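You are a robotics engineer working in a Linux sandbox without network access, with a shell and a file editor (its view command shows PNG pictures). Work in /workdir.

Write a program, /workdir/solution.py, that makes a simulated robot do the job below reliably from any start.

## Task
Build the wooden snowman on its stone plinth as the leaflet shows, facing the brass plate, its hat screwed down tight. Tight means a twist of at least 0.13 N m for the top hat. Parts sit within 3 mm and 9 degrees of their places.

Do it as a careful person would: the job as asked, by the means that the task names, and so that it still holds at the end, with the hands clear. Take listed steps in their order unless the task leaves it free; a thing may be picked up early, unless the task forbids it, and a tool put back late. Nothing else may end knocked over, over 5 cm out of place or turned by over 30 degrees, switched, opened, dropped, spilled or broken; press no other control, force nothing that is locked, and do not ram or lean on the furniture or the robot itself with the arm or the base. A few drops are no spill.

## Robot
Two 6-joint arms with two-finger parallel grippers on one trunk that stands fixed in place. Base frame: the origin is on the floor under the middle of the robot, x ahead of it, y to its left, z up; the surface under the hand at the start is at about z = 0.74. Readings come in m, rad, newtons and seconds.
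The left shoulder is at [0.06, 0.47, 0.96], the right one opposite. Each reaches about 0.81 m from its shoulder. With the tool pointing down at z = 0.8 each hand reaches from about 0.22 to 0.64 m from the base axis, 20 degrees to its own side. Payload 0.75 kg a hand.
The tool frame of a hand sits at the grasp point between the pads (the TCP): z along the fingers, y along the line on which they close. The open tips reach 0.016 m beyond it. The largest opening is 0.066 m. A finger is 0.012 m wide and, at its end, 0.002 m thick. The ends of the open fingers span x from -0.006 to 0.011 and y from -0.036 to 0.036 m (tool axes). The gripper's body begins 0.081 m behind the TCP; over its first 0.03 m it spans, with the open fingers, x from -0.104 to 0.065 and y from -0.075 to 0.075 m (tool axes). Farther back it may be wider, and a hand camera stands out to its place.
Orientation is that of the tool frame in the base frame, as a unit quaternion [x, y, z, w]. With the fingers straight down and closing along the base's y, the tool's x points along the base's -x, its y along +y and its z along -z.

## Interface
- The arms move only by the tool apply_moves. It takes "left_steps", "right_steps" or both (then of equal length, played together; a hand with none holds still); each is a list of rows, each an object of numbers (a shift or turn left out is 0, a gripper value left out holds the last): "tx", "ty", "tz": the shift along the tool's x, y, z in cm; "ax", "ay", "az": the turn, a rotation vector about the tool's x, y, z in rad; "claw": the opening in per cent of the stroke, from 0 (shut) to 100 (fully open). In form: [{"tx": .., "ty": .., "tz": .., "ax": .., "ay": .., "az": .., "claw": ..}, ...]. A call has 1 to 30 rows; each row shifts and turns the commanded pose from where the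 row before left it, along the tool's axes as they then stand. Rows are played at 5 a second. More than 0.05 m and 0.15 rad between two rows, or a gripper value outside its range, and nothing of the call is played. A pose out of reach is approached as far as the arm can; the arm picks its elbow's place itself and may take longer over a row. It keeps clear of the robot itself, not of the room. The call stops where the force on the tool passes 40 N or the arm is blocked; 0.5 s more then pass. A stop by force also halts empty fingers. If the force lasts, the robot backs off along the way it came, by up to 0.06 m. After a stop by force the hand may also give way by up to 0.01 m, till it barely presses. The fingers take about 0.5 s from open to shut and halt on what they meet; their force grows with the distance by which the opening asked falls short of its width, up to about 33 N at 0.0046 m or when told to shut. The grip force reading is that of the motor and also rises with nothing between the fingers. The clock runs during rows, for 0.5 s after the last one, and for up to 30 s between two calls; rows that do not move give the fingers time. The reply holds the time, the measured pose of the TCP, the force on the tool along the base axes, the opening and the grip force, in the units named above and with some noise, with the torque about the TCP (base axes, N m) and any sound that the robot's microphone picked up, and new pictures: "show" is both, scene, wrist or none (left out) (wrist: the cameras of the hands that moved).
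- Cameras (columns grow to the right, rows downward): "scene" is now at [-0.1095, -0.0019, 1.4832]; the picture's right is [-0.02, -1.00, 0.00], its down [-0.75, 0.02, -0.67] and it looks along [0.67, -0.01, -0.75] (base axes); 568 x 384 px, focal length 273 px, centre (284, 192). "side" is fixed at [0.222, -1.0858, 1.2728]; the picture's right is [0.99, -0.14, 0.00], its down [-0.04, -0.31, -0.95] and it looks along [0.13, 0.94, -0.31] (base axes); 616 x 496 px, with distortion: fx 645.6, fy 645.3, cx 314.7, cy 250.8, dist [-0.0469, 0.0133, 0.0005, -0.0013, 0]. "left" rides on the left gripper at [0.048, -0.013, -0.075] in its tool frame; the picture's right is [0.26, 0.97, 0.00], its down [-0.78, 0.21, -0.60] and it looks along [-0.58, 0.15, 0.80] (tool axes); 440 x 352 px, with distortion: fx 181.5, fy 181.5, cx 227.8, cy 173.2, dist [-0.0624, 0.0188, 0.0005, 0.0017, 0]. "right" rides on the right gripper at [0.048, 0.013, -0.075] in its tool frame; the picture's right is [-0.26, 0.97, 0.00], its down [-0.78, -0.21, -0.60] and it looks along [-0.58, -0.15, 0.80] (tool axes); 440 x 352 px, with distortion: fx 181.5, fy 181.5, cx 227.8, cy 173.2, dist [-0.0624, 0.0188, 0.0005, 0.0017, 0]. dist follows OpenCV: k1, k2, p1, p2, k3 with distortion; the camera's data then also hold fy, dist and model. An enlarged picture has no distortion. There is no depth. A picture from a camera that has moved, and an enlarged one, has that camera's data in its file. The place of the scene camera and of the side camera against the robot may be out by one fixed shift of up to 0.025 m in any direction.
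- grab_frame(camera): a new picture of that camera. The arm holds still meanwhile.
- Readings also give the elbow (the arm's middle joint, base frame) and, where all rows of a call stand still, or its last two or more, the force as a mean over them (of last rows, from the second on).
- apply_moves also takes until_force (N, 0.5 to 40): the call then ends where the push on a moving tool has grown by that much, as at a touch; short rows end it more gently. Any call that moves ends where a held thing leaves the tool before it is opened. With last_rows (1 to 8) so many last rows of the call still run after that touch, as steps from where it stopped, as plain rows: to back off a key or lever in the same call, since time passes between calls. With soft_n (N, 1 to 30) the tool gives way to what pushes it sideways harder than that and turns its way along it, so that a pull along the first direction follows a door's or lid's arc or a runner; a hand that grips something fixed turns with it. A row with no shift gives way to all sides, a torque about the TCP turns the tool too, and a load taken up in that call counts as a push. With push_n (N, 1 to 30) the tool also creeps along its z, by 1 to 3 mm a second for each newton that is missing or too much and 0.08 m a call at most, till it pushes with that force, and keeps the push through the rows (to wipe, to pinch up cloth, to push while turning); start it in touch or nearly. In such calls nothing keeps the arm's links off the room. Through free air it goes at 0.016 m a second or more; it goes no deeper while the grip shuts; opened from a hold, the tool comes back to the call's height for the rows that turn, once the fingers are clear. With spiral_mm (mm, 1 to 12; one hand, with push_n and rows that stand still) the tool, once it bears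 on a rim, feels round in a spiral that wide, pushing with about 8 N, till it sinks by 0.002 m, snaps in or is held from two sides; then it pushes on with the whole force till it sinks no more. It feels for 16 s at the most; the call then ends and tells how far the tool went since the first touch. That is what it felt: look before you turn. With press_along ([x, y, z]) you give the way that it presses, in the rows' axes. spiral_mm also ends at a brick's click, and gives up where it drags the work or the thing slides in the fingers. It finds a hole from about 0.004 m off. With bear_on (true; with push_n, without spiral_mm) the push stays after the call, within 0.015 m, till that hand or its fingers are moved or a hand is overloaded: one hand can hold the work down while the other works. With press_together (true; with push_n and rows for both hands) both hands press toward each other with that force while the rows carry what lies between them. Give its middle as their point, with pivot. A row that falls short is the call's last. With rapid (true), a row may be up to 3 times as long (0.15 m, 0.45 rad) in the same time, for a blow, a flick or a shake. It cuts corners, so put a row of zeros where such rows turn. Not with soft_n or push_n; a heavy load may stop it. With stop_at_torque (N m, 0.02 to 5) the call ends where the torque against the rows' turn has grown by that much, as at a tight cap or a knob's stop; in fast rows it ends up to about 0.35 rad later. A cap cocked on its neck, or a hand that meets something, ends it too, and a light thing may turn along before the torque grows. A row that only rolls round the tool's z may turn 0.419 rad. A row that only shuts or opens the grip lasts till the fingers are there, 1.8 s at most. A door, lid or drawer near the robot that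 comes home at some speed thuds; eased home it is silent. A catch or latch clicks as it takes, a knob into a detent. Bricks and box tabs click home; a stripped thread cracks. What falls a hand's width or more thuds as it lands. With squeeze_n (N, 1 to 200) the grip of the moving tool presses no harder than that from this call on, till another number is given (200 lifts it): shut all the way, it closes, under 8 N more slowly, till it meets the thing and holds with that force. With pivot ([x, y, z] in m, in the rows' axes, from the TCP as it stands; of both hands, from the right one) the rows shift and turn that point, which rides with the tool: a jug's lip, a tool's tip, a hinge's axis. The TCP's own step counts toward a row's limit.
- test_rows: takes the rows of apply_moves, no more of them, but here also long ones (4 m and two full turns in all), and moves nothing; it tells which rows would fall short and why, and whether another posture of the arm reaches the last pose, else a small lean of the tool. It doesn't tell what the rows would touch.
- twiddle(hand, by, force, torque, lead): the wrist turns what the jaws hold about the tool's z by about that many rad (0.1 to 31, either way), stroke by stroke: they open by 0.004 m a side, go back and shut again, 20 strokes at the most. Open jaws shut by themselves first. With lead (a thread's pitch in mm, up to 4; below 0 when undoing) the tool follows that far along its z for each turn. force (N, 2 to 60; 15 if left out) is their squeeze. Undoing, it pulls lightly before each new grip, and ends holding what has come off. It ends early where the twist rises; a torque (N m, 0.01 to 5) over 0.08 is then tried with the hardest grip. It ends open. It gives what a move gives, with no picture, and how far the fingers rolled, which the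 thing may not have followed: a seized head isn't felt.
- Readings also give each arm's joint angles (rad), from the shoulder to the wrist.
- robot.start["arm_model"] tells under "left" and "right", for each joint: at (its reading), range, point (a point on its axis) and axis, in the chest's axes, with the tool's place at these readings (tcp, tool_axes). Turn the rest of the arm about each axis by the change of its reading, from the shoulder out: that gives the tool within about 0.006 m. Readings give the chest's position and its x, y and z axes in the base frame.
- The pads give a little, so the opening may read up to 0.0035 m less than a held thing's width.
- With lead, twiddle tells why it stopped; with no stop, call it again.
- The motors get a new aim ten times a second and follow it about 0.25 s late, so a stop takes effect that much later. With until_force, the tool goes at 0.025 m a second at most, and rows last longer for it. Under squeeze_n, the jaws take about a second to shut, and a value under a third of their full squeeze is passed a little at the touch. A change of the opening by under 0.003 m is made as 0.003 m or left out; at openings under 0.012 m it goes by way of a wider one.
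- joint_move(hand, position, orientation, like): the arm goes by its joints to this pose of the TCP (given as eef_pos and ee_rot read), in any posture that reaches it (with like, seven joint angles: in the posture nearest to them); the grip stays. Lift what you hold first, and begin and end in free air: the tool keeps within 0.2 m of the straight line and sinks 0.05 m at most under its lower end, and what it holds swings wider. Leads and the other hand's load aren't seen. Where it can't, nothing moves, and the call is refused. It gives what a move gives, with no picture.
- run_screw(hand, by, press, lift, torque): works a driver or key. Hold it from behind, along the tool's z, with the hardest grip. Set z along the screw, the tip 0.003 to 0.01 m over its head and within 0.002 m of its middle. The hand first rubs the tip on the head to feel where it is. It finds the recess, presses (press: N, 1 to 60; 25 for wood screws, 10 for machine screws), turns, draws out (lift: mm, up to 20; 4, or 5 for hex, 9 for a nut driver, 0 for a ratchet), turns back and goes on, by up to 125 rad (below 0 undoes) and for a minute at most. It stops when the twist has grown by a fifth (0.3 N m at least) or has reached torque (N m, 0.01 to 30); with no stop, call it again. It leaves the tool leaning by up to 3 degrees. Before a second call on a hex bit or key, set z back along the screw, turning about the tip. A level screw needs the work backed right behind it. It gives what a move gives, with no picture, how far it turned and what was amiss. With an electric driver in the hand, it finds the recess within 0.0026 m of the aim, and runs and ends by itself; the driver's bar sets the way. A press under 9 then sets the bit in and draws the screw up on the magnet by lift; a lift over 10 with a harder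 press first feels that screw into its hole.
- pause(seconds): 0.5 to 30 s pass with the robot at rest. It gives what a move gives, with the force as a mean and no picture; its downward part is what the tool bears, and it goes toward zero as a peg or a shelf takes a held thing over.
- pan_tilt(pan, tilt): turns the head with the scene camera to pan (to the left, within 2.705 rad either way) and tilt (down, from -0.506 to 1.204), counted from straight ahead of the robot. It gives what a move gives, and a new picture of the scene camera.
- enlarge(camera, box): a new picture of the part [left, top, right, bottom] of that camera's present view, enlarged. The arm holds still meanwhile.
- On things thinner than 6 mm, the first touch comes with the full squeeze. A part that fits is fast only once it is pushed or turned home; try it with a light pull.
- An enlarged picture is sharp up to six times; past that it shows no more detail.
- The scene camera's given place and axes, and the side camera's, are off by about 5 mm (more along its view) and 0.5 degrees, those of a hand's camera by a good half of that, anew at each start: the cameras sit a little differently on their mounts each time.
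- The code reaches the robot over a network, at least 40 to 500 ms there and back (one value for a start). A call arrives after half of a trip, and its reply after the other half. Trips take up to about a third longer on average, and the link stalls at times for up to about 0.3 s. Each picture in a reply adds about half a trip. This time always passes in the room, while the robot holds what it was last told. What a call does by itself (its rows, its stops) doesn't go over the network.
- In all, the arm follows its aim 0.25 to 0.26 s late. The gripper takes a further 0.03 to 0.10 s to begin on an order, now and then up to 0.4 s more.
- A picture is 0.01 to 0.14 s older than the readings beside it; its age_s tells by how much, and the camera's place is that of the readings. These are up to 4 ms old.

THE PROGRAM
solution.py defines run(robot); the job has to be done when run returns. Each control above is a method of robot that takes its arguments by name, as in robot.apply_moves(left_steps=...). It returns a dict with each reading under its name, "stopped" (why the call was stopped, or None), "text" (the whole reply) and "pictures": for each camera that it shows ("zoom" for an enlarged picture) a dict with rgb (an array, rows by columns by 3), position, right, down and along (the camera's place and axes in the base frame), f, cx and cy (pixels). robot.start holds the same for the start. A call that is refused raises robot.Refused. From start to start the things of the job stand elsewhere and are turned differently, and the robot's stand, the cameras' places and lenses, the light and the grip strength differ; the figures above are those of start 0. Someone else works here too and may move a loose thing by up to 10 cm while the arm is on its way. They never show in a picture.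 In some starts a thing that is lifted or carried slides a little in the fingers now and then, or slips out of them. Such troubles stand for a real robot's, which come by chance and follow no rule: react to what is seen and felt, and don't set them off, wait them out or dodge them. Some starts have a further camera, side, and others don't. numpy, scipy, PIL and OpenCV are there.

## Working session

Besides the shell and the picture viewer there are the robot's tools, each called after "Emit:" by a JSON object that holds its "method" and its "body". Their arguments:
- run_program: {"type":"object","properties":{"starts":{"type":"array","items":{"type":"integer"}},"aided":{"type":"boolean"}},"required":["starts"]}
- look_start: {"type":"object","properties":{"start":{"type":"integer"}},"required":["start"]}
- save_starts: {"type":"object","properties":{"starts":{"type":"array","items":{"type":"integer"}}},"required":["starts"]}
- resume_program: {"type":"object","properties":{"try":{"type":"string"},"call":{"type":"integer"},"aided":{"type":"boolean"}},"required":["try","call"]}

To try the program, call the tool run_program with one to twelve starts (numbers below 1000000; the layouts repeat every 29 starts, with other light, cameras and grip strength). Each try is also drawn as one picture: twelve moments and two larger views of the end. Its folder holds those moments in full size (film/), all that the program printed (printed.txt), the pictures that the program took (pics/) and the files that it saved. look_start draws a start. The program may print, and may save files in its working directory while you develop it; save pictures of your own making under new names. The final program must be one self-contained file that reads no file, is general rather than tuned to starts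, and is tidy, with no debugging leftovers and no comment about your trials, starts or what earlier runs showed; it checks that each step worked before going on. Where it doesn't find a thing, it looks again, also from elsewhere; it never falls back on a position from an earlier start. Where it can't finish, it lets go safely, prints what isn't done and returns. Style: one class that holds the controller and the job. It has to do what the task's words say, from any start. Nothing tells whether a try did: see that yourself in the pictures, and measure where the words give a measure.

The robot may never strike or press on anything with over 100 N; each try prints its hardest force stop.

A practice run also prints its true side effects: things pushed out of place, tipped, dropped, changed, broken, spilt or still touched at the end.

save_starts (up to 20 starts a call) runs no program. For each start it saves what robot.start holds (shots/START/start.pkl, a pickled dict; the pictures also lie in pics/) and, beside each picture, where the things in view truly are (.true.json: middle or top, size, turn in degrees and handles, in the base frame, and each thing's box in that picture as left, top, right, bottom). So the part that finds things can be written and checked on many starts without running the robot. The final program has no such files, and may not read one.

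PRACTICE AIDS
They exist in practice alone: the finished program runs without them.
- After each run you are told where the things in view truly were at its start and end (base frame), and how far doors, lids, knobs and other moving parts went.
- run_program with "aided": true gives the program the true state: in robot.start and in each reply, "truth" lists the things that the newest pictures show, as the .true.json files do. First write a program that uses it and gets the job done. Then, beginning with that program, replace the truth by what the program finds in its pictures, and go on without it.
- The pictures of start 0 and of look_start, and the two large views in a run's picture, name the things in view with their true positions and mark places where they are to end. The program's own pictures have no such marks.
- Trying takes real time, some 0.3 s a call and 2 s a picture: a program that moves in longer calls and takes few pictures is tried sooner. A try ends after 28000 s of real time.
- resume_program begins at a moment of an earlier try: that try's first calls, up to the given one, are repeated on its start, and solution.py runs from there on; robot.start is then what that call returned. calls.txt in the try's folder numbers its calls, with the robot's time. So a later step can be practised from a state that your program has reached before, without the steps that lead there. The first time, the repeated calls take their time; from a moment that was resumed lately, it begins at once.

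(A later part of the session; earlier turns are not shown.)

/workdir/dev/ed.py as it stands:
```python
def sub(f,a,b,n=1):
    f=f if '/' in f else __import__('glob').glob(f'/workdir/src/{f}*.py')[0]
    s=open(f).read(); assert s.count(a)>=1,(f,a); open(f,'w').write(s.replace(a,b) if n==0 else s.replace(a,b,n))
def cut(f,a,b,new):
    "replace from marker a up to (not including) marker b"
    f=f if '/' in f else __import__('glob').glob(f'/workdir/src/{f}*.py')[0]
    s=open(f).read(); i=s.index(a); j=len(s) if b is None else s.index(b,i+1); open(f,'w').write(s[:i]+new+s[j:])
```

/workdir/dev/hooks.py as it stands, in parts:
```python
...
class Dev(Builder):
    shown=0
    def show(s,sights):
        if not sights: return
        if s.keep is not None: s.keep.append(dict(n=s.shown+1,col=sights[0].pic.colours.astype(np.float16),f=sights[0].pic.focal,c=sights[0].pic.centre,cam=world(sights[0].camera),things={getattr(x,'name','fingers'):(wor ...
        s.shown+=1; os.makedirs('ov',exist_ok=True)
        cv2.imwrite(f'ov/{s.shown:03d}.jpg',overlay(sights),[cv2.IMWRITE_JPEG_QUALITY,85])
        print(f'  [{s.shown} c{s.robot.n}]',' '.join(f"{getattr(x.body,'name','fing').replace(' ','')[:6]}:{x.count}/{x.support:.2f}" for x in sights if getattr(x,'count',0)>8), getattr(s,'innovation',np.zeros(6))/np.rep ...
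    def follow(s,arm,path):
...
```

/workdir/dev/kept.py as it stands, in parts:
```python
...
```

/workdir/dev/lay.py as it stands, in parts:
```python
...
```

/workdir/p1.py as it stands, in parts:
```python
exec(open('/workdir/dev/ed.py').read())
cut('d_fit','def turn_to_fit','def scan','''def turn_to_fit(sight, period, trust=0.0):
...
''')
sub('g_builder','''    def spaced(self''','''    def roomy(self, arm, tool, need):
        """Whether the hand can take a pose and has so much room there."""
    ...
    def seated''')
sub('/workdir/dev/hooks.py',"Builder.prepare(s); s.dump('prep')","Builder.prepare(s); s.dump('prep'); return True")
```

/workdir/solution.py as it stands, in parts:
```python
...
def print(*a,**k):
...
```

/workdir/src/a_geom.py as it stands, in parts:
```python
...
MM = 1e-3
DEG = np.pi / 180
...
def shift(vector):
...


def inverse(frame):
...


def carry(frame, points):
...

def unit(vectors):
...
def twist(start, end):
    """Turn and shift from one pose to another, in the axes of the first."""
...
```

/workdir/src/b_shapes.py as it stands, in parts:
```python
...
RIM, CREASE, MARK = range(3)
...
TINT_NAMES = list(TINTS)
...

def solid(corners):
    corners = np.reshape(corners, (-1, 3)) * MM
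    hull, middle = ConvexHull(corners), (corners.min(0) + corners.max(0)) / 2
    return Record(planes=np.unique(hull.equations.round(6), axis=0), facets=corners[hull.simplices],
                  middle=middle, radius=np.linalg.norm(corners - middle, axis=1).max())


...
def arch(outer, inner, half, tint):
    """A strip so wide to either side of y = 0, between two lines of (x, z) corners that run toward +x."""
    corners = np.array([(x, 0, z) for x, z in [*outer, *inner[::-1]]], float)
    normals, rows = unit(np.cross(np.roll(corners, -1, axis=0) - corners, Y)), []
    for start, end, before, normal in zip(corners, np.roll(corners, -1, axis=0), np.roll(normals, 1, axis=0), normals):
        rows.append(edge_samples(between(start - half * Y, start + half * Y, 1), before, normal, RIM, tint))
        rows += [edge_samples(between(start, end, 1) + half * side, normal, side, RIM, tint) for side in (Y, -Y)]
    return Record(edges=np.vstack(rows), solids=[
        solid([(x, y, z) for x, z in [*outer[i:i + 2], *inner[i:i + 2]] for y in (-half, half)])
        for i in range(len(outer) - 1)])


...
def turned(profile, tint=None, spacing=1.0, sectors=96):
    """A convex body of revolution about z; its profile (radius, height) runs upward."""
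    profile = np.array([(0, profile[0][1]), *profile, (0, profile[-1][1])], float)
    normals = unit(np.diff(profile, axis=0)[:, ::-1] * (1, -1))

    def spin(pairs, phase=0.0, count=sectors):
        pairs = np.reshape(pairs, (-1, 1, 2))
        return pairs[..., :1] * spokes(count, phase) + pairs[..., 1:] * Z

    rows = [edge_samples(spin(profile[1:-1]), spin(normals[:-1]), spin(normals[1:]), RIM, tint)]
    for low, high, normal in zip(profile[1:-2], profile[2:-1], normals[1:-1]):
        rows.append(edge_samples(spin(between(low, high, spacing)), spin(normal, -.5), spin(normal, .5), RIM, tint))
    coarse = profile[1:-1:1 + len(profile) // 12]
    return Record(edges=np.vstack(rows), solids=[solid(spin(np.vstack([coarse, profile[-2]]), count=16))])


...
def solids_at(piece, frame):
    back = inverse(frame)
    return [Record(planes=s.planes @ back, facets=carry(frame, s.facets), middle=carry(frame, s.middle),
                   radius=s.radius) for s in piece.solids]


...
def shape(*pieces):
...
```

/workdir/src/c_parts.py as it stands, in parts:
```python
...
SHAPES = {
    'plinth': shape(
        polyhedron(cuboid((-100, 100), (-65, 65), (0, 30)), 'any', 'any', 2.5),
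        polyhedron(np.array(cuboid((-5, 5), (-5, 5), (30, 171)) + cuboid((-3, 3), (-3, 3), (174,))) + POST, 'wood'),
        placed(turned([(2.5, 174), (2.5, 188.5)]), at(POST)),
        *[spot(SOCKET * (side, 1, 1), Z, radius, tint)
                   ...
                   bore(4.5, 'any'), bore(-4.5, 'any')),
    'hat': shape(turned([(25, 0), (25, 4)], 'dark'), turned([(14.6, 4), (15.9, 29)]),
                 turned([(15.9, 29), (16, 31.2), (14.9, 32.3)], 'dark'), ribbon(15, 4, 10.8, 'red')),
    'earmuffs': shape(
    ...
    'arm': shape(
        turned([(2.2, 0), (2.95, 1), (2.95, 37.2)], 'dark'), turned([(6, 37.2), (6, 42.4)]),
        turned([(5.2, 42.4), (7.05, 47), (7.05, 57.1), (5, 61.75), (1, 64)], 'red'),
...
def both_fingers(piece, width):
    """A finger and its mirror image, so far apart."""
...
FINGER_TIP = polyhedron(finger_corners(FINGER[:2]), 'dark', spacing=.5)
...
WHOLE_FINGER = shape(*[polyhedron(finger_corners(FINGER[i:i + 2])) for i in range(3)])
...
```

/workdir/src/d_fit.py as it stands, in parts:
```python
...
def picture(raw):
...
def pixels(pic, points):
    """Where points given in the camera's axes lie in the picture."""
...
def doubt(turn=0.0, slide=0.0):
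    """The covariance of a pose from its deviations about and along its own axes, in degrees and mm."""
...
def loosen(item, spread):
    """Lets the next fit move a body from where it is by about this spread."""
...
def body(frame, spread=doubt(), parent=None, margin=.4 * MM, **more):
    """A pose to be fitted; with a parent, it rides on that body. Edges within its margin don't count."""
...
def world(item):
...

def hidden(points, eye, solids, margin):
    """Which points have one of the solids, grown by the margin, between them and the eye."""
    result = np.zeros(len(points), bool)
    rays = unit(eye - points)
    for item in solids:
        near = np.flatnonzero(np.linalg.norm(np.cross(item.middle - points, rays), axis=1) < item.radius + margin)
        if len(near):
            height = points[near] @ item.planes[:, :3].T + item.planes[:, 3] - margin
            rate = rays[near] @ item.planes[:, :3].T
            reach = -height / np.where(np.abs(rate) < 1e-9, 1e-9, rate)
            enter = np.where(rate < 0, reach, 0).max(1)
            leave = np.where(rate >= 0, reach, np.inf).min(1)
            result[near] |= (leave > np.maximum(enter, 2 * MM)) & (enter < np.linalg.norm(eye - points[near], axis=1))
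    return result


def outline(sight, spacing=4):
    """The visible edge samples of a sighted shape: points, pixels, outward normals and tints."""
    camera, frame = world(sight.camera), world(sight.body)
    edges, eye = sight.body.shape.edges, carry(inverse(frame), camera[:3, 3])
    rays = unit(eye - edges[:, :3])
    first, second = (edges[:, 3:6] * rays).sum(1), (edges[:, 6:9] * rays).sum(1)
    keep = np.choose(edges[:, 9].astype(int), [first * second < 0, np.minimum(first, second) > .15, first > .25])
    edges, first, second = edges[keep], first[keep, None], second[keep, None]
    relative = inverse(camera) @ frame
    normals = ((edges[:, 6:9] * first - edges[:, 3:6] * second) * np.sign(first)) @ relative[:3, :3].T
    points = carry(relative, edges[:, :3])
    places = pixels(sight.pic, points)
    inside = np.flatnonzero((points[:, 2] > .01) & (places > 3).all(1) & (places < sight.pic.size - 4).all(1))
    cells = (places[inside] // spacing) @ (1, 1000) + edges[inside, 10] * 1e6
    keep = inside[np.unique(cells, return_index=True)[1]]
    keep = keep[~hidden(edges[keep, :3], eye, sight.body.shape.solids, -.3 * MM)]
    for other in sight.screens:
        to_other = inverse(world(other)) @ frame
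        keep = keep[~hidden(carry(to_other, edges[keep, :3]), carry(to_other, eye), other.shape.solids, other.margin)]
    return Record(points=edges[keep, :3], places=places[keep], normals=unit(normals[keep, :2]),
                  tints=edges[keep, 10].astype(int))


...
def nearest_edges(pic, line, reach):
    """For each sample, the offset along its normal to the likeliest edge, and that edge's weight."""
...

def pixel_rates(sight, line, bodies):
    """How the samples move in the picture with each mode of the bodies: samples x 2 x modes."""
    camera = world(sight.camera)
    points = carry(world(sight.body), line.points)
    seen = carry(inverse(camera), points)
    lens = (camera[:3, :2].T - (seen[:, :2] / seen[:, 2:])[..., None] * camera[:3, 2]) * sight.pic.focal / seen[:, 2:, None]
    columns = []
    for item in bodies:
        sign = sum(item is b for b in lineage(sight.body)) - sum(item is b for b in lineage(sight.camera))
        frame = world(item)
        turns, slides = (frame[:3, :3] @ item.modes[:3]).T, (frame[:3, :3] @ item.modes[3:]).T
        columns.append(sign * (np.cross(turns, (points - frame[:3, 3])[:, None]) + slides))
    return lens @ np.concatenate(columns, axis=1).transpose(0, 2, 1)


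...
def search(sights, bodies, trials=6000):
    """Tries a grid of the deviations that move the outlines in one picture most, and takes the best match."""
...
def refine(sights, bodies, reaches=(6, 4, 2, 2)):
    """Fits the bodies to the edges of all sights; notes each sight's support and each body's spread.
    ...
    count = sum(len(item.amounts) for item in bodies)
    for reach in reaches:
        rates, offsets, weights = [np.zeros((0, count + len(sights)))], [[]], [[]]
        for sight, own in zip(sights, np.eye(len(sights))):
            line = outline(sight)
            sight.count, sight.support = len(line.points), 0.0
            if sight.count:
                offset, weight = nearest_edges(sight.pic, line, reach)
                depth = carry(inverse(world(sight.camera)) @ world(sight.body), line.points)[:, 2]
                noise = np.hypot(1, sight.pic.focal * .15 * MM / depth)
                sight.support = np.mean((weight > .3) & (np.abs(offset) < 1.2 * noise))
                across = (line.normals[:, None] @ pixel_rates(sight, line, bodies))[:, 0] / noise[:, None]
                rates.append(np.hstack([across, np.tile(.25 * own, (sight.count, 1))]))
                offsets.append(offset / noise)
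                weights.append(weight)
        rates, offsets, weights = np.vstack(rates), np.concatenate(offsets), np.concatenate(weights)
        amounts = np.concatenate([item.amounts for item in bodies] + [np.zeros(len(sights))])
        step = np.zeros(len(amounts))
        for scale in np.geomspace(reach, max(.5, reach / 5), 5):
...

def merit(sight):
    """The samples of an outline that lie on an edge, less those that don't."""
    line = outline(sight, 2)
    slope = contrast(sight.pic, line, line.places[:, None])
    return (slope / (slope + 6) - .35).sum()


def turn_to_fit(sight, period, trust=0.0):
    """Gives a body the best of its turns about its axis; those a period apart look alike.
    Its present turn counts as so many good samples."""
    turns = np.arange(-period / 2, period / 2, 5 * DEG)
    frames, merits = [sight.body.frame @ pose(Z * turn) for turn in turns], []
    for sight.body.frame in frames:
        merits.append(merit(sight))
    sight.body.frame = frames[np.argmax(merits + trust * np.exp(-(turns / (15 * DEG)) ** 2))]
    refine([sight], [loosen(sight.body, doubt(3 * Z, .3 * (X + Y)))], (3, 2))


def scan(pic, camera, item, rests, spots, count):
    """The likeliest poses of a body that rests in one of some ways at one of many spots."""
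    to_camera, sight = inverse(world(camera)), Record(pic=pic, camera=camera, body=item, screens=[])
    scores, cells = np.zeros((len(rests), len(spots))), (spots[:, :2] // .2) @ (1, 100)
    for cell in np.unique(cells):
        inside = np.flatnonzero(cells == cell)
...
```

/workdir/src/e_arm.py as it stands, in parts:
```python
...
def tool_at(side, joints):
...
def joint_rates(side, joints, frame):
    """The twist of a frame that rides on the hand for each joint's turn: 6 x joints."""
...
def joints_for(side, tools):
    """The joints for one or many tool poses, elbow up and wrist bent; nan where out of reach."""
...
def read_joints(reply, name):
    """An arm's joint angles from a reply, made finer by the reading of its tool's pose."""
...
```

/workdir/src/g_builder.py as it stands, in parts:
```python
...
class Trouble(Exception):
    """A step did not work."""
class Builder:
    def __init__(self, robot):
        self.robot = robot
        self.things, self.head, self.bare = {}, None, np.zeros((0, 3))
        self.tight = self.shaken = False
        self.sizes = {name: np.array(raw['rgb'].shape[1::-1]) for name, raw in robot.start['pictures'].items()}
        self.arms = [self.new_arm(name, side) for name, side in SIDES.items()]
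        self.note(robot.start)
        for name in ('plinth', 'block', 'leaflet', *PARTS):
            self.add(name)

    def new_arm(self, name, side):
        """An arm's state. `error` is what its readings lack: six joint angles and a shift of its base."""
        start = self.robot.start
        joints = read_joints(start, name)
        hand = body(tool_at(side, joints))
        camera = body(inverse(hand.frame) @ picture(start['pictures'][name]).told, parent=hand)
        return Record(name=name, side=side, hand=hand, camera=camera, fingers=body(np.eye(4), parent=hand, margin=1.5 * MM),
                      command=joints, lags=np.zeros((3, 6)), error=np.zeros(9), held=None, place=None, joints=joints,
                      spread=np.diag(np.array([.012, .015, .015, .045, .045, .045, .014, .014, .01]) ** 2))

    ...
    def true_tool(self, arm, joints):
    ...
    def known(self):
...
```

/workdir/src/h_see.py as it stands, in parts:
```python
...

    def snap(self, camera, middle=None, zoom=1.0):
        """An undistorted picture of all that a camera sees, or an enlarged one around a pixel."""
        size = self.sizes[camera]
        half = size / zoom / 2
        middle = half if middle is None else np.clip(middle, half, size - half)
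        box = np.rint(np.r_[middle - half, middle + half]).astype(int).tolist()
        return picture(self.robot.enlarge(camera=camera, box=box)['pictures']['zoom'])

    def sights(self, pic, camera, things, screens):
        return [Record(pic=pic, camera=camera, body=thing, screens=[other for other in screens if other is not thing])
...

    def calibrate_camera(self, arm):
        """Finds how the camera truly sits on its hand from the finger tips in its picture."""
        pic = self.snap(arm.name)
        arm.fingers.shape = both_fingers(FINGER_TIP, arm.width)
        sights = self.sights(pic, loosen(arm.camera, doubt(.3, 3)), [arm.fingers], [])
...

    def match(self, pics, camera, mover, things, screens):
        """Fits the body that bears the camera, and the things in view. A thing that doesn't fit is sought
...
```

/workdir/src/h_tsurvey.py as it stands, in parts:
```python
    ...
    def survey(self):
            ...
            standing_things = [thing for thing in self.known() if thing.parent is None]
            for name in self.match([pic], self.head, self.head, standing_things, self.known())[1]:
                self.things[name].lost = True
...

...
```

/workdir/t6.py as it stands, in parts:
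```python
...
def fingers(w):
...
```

View /workdir/m.png

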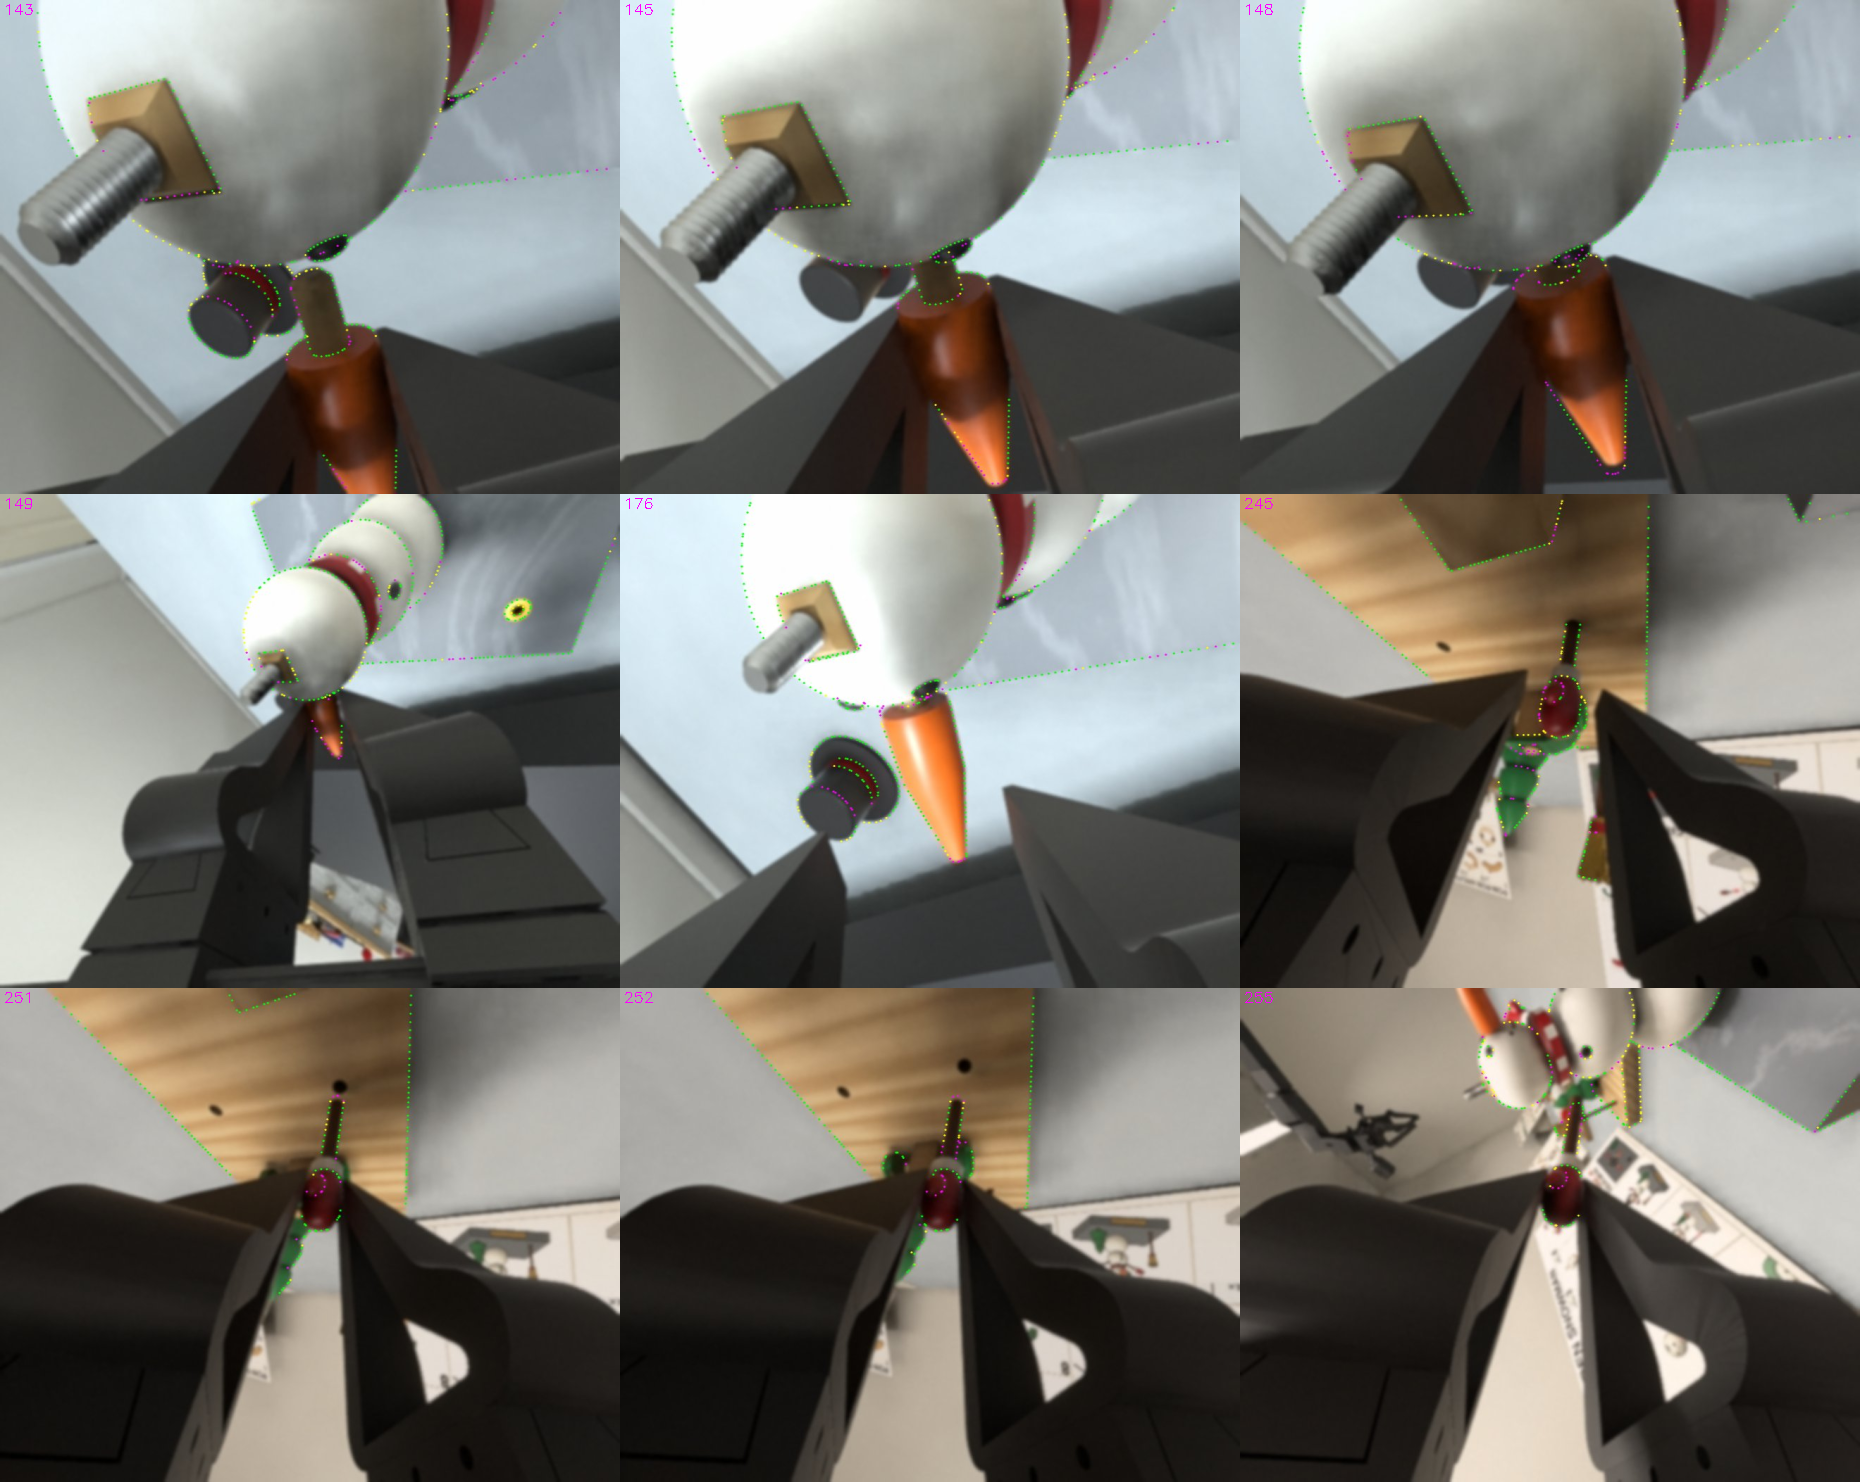

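```bash
cd /workdir; for d in runs/032*; do echo $d $(stat -c %y $d/solution.py | cut -c12-19) $(stat -c %y $d/film.png | cut -c12-19) $(ls -tr $d/pics | head -1 | xargs -I{} stat -c %y $d/pics/{} | cut -c12-19); done; python3 - <<'EOF'
import numpy as np,glob,os
L=[l.split() for l in open('/workdir/runs/034_start3/calls.txt')]
t=np.array([float(l[1]) for l in L]); k=[l[3] for l in L]
d=np.diff(t)
import collections
c=collections.defaultdict(list)
for i in range(len(d)): c[k[i],k[i+1]].append(d[i])
for kk,v in c.items(): print(kk,len(v),round(sum(v)),round(np.median(v),2))
ov=sorted(glob.glob('/workdir/runs/034_start3/ov/*.jpg')); print(len(ov))
print(sorted(os.listdir('/workdir/runs/034_start3/pics'))[400:406])
EOF
nproc; ps aux --sort=-%cpu | head -5 | cut -c1-150
```

```text
runs/032_start0 11:20:12 00:00:00 00:00:00
runs/032_start1 11:20:29 00:00:00 00:00:00
runs/032_start11 11:20:28 00:00:00 00:00:00
runs/032_start12 11:20:12 00:00:00 00:00:00
runs/032_start15 11:20:28 00:00:00 00:00:00
runs/032_start18 11:20:43 00:00:00 00:00:00
runs/032_start4 11:20:12 00:00:00 00:00:00
runs/032_start7 11:20:28 00:00:00 00:00:00
runs/032_start8 11:20:12 00:00:00 00:00:00
('apply_moves', 'joint_move') 20 17 0.9
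('joint_move', 'apply_moves') 10 14 1.1
('joint_move', 'pan_tilt') 10 11 1.1
('pan_tilt', 'enlarge') 10 2 0.2
('enlarge', 'enlarge') 211 51 0.2
('enlarge', 'apply_moves') 285 641 1.6
('apply_moves', 'apply_moves') 137 426 3.0
('apply_moves', 'enlarge') 276 30 0.1
('apply_moves', 'pause') 6 7 1.1
('pause', 'pause') 12 13 1.1
('pause', 'apply_moves') 6 6 1.0
622
['348_zoom.json', '348_zoom.png', '351_zoom.json', '351_zoom.png', '352_zoom.json', '352_zoom.png']
2
USER       PID %CPU %MEM    VSZ   RSS TTY      STAT START   TIME COMMAND
agent     4993  1.5  0.0   5836  3192 ?        S    11:54   0:00 bash /dev/fd/3
root         1  0.2  0.3  65332 13340 ?        S<Ll 01:26   1:22 /process_api --firecracker-init --addr 0.0.0.0:2024 --max-ws-buffer-size 32768 --bloc
root       676  0.2  0.0      0     0 ?        I    01:26   1:19 [kdamond.0]
```

```bash
cd /workdir; cp -r src src_bak1; cat > p2.py <<'EOF'
exec(open('/workdir/dev/ed.py').read())
# solids know their tint; rims against the body's own colour don't count
sub('b_sh','def solid(corners):','def solid(corners, tint=None):')
sub('b_sh','''facets=corners[hull.simplices],
                  middle=middle,''','''facets=corners[hull.simplices], tint=tint,
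                  middle=middle,''')
sub('b_sh','solids=[solid(spin(np.vstack([coarse, profile[-2]]), count=16))])','solids=[solid(spin(np.vstack([coarse, profile[-2]]), count=16), tint)])')
sub('b_sh','''for y in (-half, half)])
''','''for y in (-half, half)], tint)
''')
sub('b_sh','''                   radius=s.radius) for s''','''                   radius=s.radius, tint=s.tint) for s''')
cut('d_fit','def hidden','def outline','''def crossed(points, rays, lengths, solids, margin):
    """Which of the rays from some points cross one of the solids, grown by the margin."""
    result = np.zeros(len(points), bool)
    for item in solids:
        offsets = item.middle - points
        near = np.flatnonzero((offsets ** 2).sum(1) - (offsets * rays).sum(1) ** 2 < (item.radius + margin) ** 2)
        if len(near):
            height = points[near] @ item.planes[:, :3].T + item.planes[:, 3] - margin
            rate = rays[near] @ item.planes[:, :3].T
            reach = -height / np.where(np.abs(rate) < 1e-9, 1e-9, rate)
            enter = np.where(rate < 0, reach, 0).max(1)
            leave = np.where(rate >= 0, reach, np.inf).min(1)
            result[near] |= (leave > np.maximum(enter, 2 * MM)) & (enter < lengths[near])
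    return result


def hidden(points, eye, solids, margin):
    """Which points have one of the solids between them and the eye."""
    return crossed(points, unit(eye - points), np.linalg.norm(eye - points, axis=1), solids, margin)


''')
sub('d_fit','''    for other in sight.screens:
''','''    for tint in {item.tint for item in own} & {'dark', 'red', 'green'}:
        rims = keep[(edges[keep, 9] == RIM) & (edges[keep, 10] == TINT_NAMES.index(tint))]
        alike = [item for item in own if item.tint == tint]
        keep = np.setdiff1d(keep, rims[crossed(edges[rims, :3], unit(edges[rims, :3] - eye), np.ones(len(rims)), alike, 0)])
    for other in sight.screens:
''')
sub('d_fit','''    keep = keep[~hidden(edges[keep, :3], eye, sight.body.shape.solids, -.3 * MM)]
''','''    own = sight.body.shape.solids
    keep = keep[~hidden(edges[keep, :3], eye, own, -.3 * MM)]
''')
sub('c_parts',"""turned([(6, 37.2), (6, 42.4)]),""","""turned([(6, 37.2), (6, 42.4)], 'any'),""")
sub('c_parts',"""turned([(14.6, 4), (15.9, 29)]),
                 turned([(15.9, 29), (16, 31.2), (14.9, 32.3)], 'dark'),""","""turned([(14.6, 4), (14.95, 10.8)]),
                 turned([(14.95, 10.8), (16, 31.2), (14.9, 32.3)], 'dark'),""")
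EOF
python3 p2.py; cat load.py; cat runs/034_start3/pics/414_zoom.json; ls runs/034_start3/*.pkl; cat dev/tools.py | sed -n '/def dimfit/,$p'
```

```text
import glob
exec(compile(''.join(open(f).read() for f in sorted(glob.glob('/workdir/src/*.py'))),'src','exec'))
for f in ('/workdir/dev/tools.py','/workdir/dev/lay.py','/workdir/dev/kept.py'): exec(compile(open(f).read(),f,'exec'))
runs/034_start3/state_broom_c829.pkl
runs/034_start3/state_buttoned_ball_c128.pkl
runs/034_start3/state_earmuffs_c558.pkl
runs/034_start3/state_hat_c691.pkl
runs/034_start3/state_head_c217.pkl
runs/034_start3/state_large_ball_c80.pkl
runs/034_start3/state_left_arm_c380.pkl
runs/034_start3/state_nose_c318.pkl
runs/034_start3/state_prep_c27.pkl
runs/034_start3/state_right_arm_c498.pkl
runs/034_start3/state_scarf_c175.pkl
runs/034_start3/state_tree_c756.pkl
runs/034_start3/state_trouble_c269.pkl
runs/034_start3/state_trouble_c488.pkl
runs/034_start3/state_trouble_c893.pkl
runs/034_start3/state_trouble_c906.pkl
runs/034_start3/state_trouble_c919.pkl
runs/034_start3/state_trouble_c932.pkl
runs/034_start3/state_trouble_c945.pkl
runs/034_start3/state_trouble_c958.pkl
runs/034_start3/state_trouble_c971.pkl
def dimfit(build, params, sights, bodies, step=0.3, sweeps=3, scale=0.7):
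    """params: dict name->mm; build(params)->shape for sights flagged .dim"""
    def cost(pp):
        sh=build(Record(**pp)); c=0
        for s in sights:
            if not getattr(s,'dim',True): continue
            s.shape=sh; l=outline(s,1.5)
            if len(l.points)<3: continue
            off,w=nearest_edges(s.pic,l,4); k=max(scale,s.pic.focal*0.25e-3/np.linalg.norm(world(s.camera)[:3,3]-world(s.body)[:3,3]))
            c+=np.sum(w*(1-1/(1+(off/k)**2)))/max(np.sum(w),1e-6)
        return c
    for sw in range(sweeps):
        cost(params); refine(sights,bodies,(4,2,2))
        for k in params:
            ds=np.arange(-3,4)*step*(1 if sw<sweeps-1 else .5)
            cs=np.array([cost(dict(params,**{k:params[k]+d})) for d in ds]); i=int(cs.argmin()); d=ds[i]
            if 0<i<6: d+= (ds[1]-ds[0])*.5*(cs[i-1]-cs[i+1])/max(cs[i-1]+cs[i+1]-2*cs[i],1e-9)
            params[k]=round(float(params[k]+d),2)
        print(round(cost(params),3),params)
    return params
def fingers0(w):
    P=[(x,y,z) for x,y0,y1,z in [(-6,0,2,16),(6,0,2,16),(-22,4,22,-36),(22,4,22,-36),(30,5,27,-45),(30,5,27,-55),(-27,5,27,-57),(-20,6,27,-80),(20,6,27,-80)] for y in (y0,y1)]
    return shape(*[polyhedron((np.array(P)+[0,w*500,0])*[1,s,1]) for s in (1,-1)])
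def readpose(r,h): return pose(Rotation.from_quat(r[h+'_ee_rot']).as_matrix(),r[h+'_eef_pos'])
def dimfit(build, params, sights, bodies, reaches=(8,8,6,6,4,4,3,3), prior=2.0, quiet=False):
    from scipy.spatial import cKDTree
    keys=list(params); p0=np.array([params[k] for k in keys],float); p=p0+1e-3*np.arange(len(keys))/len(keys)
    mk=lambda v: build(Record(**dict(zip(keys,v))))
    for reach in reaches:
        sh=mk(p); alt=[]
        for i in range(len(keys)):
            q=p.copy(); q[i]+=1e-4; alt.append(mk(q))
        A=[];b=[];W=[];S=[]; trees={}
        for s in sights:
            dim=getattr(s,'dim',True); nm=getattr(s,'name',None)
            pick=lambda x:(x[nm] if isinstance(x,dict) else x)
            if dim: s.body.shape=pick(sh)
            l=outline(s,3)
            if len(l.points)<3: continue
            off,w=nearest_edges(s.pic,l,reach); J=(l.normals[:,None]@pixel_rates(s,l,bodies))[:,0]; D=np.zeros((len(off),len(keys)))
            rel=inverse(world(s.camera))@world(s.body)
            if dim:
              for i,a in enumerate(alt):
                E=pick(a).edges[:,:3]
                if (nm,i) not in trees: trees[nm,i]=cKDTree(E)
                d,j=trees[nm,i].query(l.points); D[:,i]=np.where(d<1e-6,((pixels(s.pic,carry(rel,E[j]))-l.places)*l.normals).sum(1)/1e-4,0)
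            k=max(1,s.pic.focal*0.25e-3/np.linalg.norm(rel[:3,3]))
            A.append(np.c_[J,D*prior]/k);b.append(off/k);W.append(w)
        A=np.vstack(A);b=np.concatenate(b);W=np.concatenate(W); x0=np.concatenate([i.amounts for i in bodies]+[(p-p0)/prior]); st=np.zeros(len(x0))
        for sc in np.geomspace(reach,max(.6,reach/4),6):
            t=W/(1+((b-A@st)/sc)**2)**2; I=A.T@(A*t[:,None])+np.eye(len(x0)); st=np.linalg.solve(I,A.T@(t*b)-x0)
        nudge(bodies,st[:-len(keys)]); p=p+st[-len(keys):]*prior
    sd=np.sqrt(np.diag(np.linalg.inv(I)))[-len(keys):]*prior
    print(' '.join(f'{k}={v:.2f}({e:.2f})' for k,v,e in zip(keys,p,sd)))
    return dict(zip(keys,p))cat: runs/034_start3/pics/414_zoom.json: No such file or directory
```

```bash
cd /workdir; cat > p3.py <<'EOF'
exec(open('/workdir/dev/ed.py').read())
cut('d_fit','def merit','def turn_to_fit','''def merit(sight):
    """The samples of an outline that lie on an edge, less those that don't."""
    line = outline(sight, 2)
    if not len(line.points):
        return 0.0
    offset, weight = nearest_edges(sight.pic, line, 2)
    return (weight / (1 + (offset / blur(sight, line)) ** 2) - .25).sum()


def refind(sight, fingers):
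    """Seeks a body anew as far as it can sway, and keeps the new pose if that fits clearly better."""
    item, least = sight.body, merit(sight) + 3 + .03 * sight.count
    before, bare = dict(vars(item)), Record(**{**vars(sight), 'screens': fingers})
    search([bare], [loosen(item, item.spread + item.sway)])
    refine([bare], [item], (5, 3))
    refine([sight], [item], (2, 2))
    print('      refind', item.name, round(least, 1), round(merit(sight), 1), twist(before['frame'], item.frame) / np.repeat([DEG, MM], 3))
    if merit(sight) < least:
        vars(item).update(before)
    return item.frame is not before['frame']


''')
sub('d_fit','''                depth = carry(inverse(world(sight.camera)) @ world(sight.body), line.points)[:, 2]
                noise = np.hypot(1, sight.pic.focal * .15 * MM / depth)
''','''                noise = blur(sight, line)
''')
sub('d_fit','def pixel_rates','''def blur(sight, line):
    """By how many pixels the samples may miss their edges, as the shapes are not exact."""
    depth = carry(inverse(world(sight.camera)) @ world(sight.body), line.points)[:, 2]
    return np.hypot(1, sight.pic.focal * .15 * MM / depth)


def pixel_rates''')
cut('h_see','    def snap','    def sights','''    def snap(self, arm, focus=None):
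        """An undistorted picture of all that a hand's camera sees, or an enlarged one of some points."""
        size = arm.lens.size
        middle = half = size / 2
        if focus is not None:
            places = pixels(arm.lens, carry(inverse(world(arm.camera)), focus))
            half = half * np.clip(((np.ptp(places, axis=0) + 30) / size).max(), 1 / 3, 1)
            middle = np.clip((places.min(0) + places.max(0)) / 2, half, size - half)
        box = np.rint(np.r_[middle - half, middle + half]).astype(int).tolist()
        return picture(self.robot.enlarge(camera=arm.name, box=box)['pictures']['zoom'])

''')
sub('h_see','self.snap(arm.name)\n        arm.fingers.shape = both_fingers(FINGER_TIP','self.snap(arm)\n        arm.fingers.shape = both_fingers(FINGER_TIP')
sub('h_t','self.snap(arm.name)','self.snap(arm)')
sub('h_t',"self.match([pic], self.head, self.head, standing_things, self.known())[1]:","self.match(pic, self.head, self.head, standing_things, []):")
cut('h_see','    def match','    def show','''    def match(self, pic, camera, mover, things, fingers):
        """Fits the body that bears the camera, and the things in view. What is held or fits badly is
        sought farther off; what still doesn't fit is left out. Gives the names of those things."""
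        sights = [sight for sight in self.sights(pic, camera, things, self.known() + fingers) if len(outline(sight).points) > 8]
        before, missed = [(item, item.frame, item.spread) for item in [mover] + things], []
        while True:
            for item, item.frame, spread in before:
                loosen(item, spread if item is mover else spread + item.sway * .002)
            if not sights:
                return missed
            bodies = [mover] + [sight.body for sight in sights]
            search([sight for sight in sights if sight.body.parent is not mover], [mover])
            for sight in sights:
                if sight.body.parent in (None, mover):
                    search([sight], [sight.body], 1500)
            refine(sights, bodies, (6, 3, 2))
            for sight in [sight for sight in sights if sight.support < .45 or sight.body.parent is mover]:
                refind(sight, fingers)
            refine(sights, bodies, (2,))
            self.show(sights)
            poor = [sight.body.name for sight in sights if sight.support < .4 and sight.count > 15]
            for sight in sights:
                if sight.count > 15:
                    sight.body.amiss = sight.support < .33
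            if not poor:
                return missed
            sights, missed = [sight for sight in sights if sight.body.name not in poor], missed + poor

    def look(self, arm, *needed, focus=None):
        """Fits the hand's true pose, and the things near it, to a fresh picture of the hand's camera."""
        arm.view, arm.fingers.shape = self.snap(arm, focus), both_fingers(WHOLE_FINGER, arm.width)
        believed = arm.hand.frame
        rates = np.hstack([joint_rates(arm.side, arm.joints + arm.error[:6], shift(-arm.error[6:]) @ believed),
                           np.vstack([np.zeros((3, 3)), believed[:3, :3].T])])
        expected = rates @ arm.spread @ rates.T + doubt(.03, .15)
        near = [thing for thing in self.known()
                if thing.kind != 'leaflet' and np.linalg.norm(world(thing)[:3, 3] - believed[:3, 3]) < .4]
        missed = self.match(arm.view, arm.camera, loosen(arm.hand, expected), near, [arm.fingers])
        gain = arm.spread @ rates.T @ np.linalg.inv(expected)
        self.innovation = twist(believed, arm.hand.frame)
        arm.error = arm.error + gain @ twist(believed, arm.hand.frame)
        arm.spread = arm.spread - gain @ (expected - arm.hand.spread) @ gain.T
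        tall = [self.things[name] for name in ('plinth', 'block') if self.things[name].amiss]
        for thing in [*needed, *tall]:
            if thing.name in missed:
                raise Trouble(f'the {thing.name} is not where it was')

''')
sub('g_builder',"""        self.sizes = {name: np.array(raw['rgb'].shape[1::-1]) for name, raw in robot.start['pictures'].items()}
""","")
sub('g_builder',"""        camera = body(inverse(hand.frame) @ picture(start['pictures'][name]).told, parent=hand)
        return Record(name=name, side=side, hand=hand, camera=camera, fingers""","""        lens = picture(start['pictures'][name])
        camera = body(inverse(hand.frame) @ lens.told, parent=hand)
        return Record(name=name, side=side, hand=hand, camera=camera, lens=lens, fingers""")
EOF
python3 p3.py; cat > dev/replay.py <<'EOF'
import json,pickle,os,time,sys
from PIL import Image
np.set_printoptions(precision=2, suppress=True, linewidth=200)
exec(open('/workdir/dev/hooks.py').read().split('LOG=')[0])
class Off(Builder):
    def show(s,sights):
        s.last=sights
        if s.loud: print('     ',' '.join(f"{getattr(x.body,'name','fing').replace(' ','')[:6]}:{x.count}/{x.support:.2f}" for x in sights if getattr(x,'count',0)>8))
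    loud=False
    def snap(s,arm,focus=None): return s.pic
def offline(run,state,start):
    b=Off.__new__(Off); vars(b).update(pickle.load(open(glob.glob(f'/workdir/runs/{run}/state_{state}.pkl')[0],'rb'))); b.run=run
    st=pickle.load(open(f'/workdir/shots/{start}/start.pkl','rb'))
    for n,t in b.things.items(): t.shape=SHAPES[t.kind]
    for a in b.arms:
        a.lens=picture(st['pictures'][a.name]); a.nominal=inverse(tool_at(a.side,read_joints(st,a.name)))@a.lens.told
    return b
def feed(b,arm,n,width=None):
    f=glob.glob(f'/workdir/runs/{b.run}/pics/{n:03d}_zoom.json')[0]; raw=json.load(open(f)); raw['rgb']=np.array(Image.open(f[:-4]+'png').convert('RGB'))
    b.pic=picture(raw); j=joints_for(arm.side,b.pic.told@inverse(arm.nominal))
    arm.spread=arm.spread+np.linalg.norm(j-arm.joints)*np.diag(np.r_[[.004]*6,[.001]*3]**2); arm.joints=j; arm.hand.frame=b.true_tool(arm,j)
    if width: arm.width=width
    return b.pic
EOF
cat runs/034_start3/pics/348_zoom.json | head -c 500; echo; sed -n '378,416p' runs/034_start3/calls.txt | paste -sd' '; ls runs/034_start3/pics | sed -n '400,480p' | grep png | paste -sd' '
```

```text
{"position": [0.324, -0.0103, 0.9609], "right": [-0.5909, -0.673, -0.4447], "down": [-0.6785, 0.1164, 0.7254], "along": [-0.4363, 0.7304, -0.5255], "f": 526.5, "cx": 227.6, "cy": 277.7, "age_s": 0.056}
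378 449.2 s apply_moves 379 449.3 s enlarge 380 449.6 s enlarge 381 451.4 s apply_moves 382 458.1 s apply_moves 383 459.0 s apply_moves 384 459.1 s enlarge 385 459.3 s enlarge 386 465.0 s apply_moves 387 465.8 s joint_move 388 467.0 s apply_moves 389 473.8 s apply_moves 390 475.4 s apply_moves 391 475.6 s enlarge 392 475.7 s enlarge 393 477.8 s apply_moves 394 477.9 s enlarge 395 479.5 s apply_moves 396 479.6 s enlarge 397 481.8 s apply_moves 398 483.0 s apply_moves 399 483.1 s enlarge 400 484.5 s apply_moves 401 484.6 s enlarge 402 486.0 s apply_moves 403 486.1 s enlarge 404 487.3 s apply_moves 405 487.4 s enlarge 406 488.7 s apply_moves 407 488.8 s enlarge 408 490.2 s apply_moves 409 491.2 s apply_moves 410 491.3 s enlarge 411 498.3 s apply_moves 412 498.4 s enlarge 413 500.8 s apply_moves 414 500.9 s enlarge 415 502.3 s apply_moves 416 502.4 s enlarge
347_zoom.png 348_zoom.png 351_zoom.png 352_zoom.png 355_zoom.png 356_zoom.png 359_zoom.png 360_zoom.png 363_zoom.png 365_zoom.png 368_zoom.png 370_zoom.png 372_zoom.png 374_zoom.png 377_zoom.png 382_zoom.png 384_zoom.png 386_zoom.png 387_zoom.png 389_zoom.png 390_zoom.png 392_zoom.png 393_zoom.png 395_zoom.png 396_zoom.png 398_zoom.png 399_zoom.png 401_zoom.png 402_zoom.png 404_zoom.png 405_zoom.png 408_zoom.png 409_zoom.png 411_zoom.png 412_zoom.png 416_zoom.png 417_zoom.png 421_zoom.png 422_zoom.png 429_zoom.png 430_zoom.png
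```

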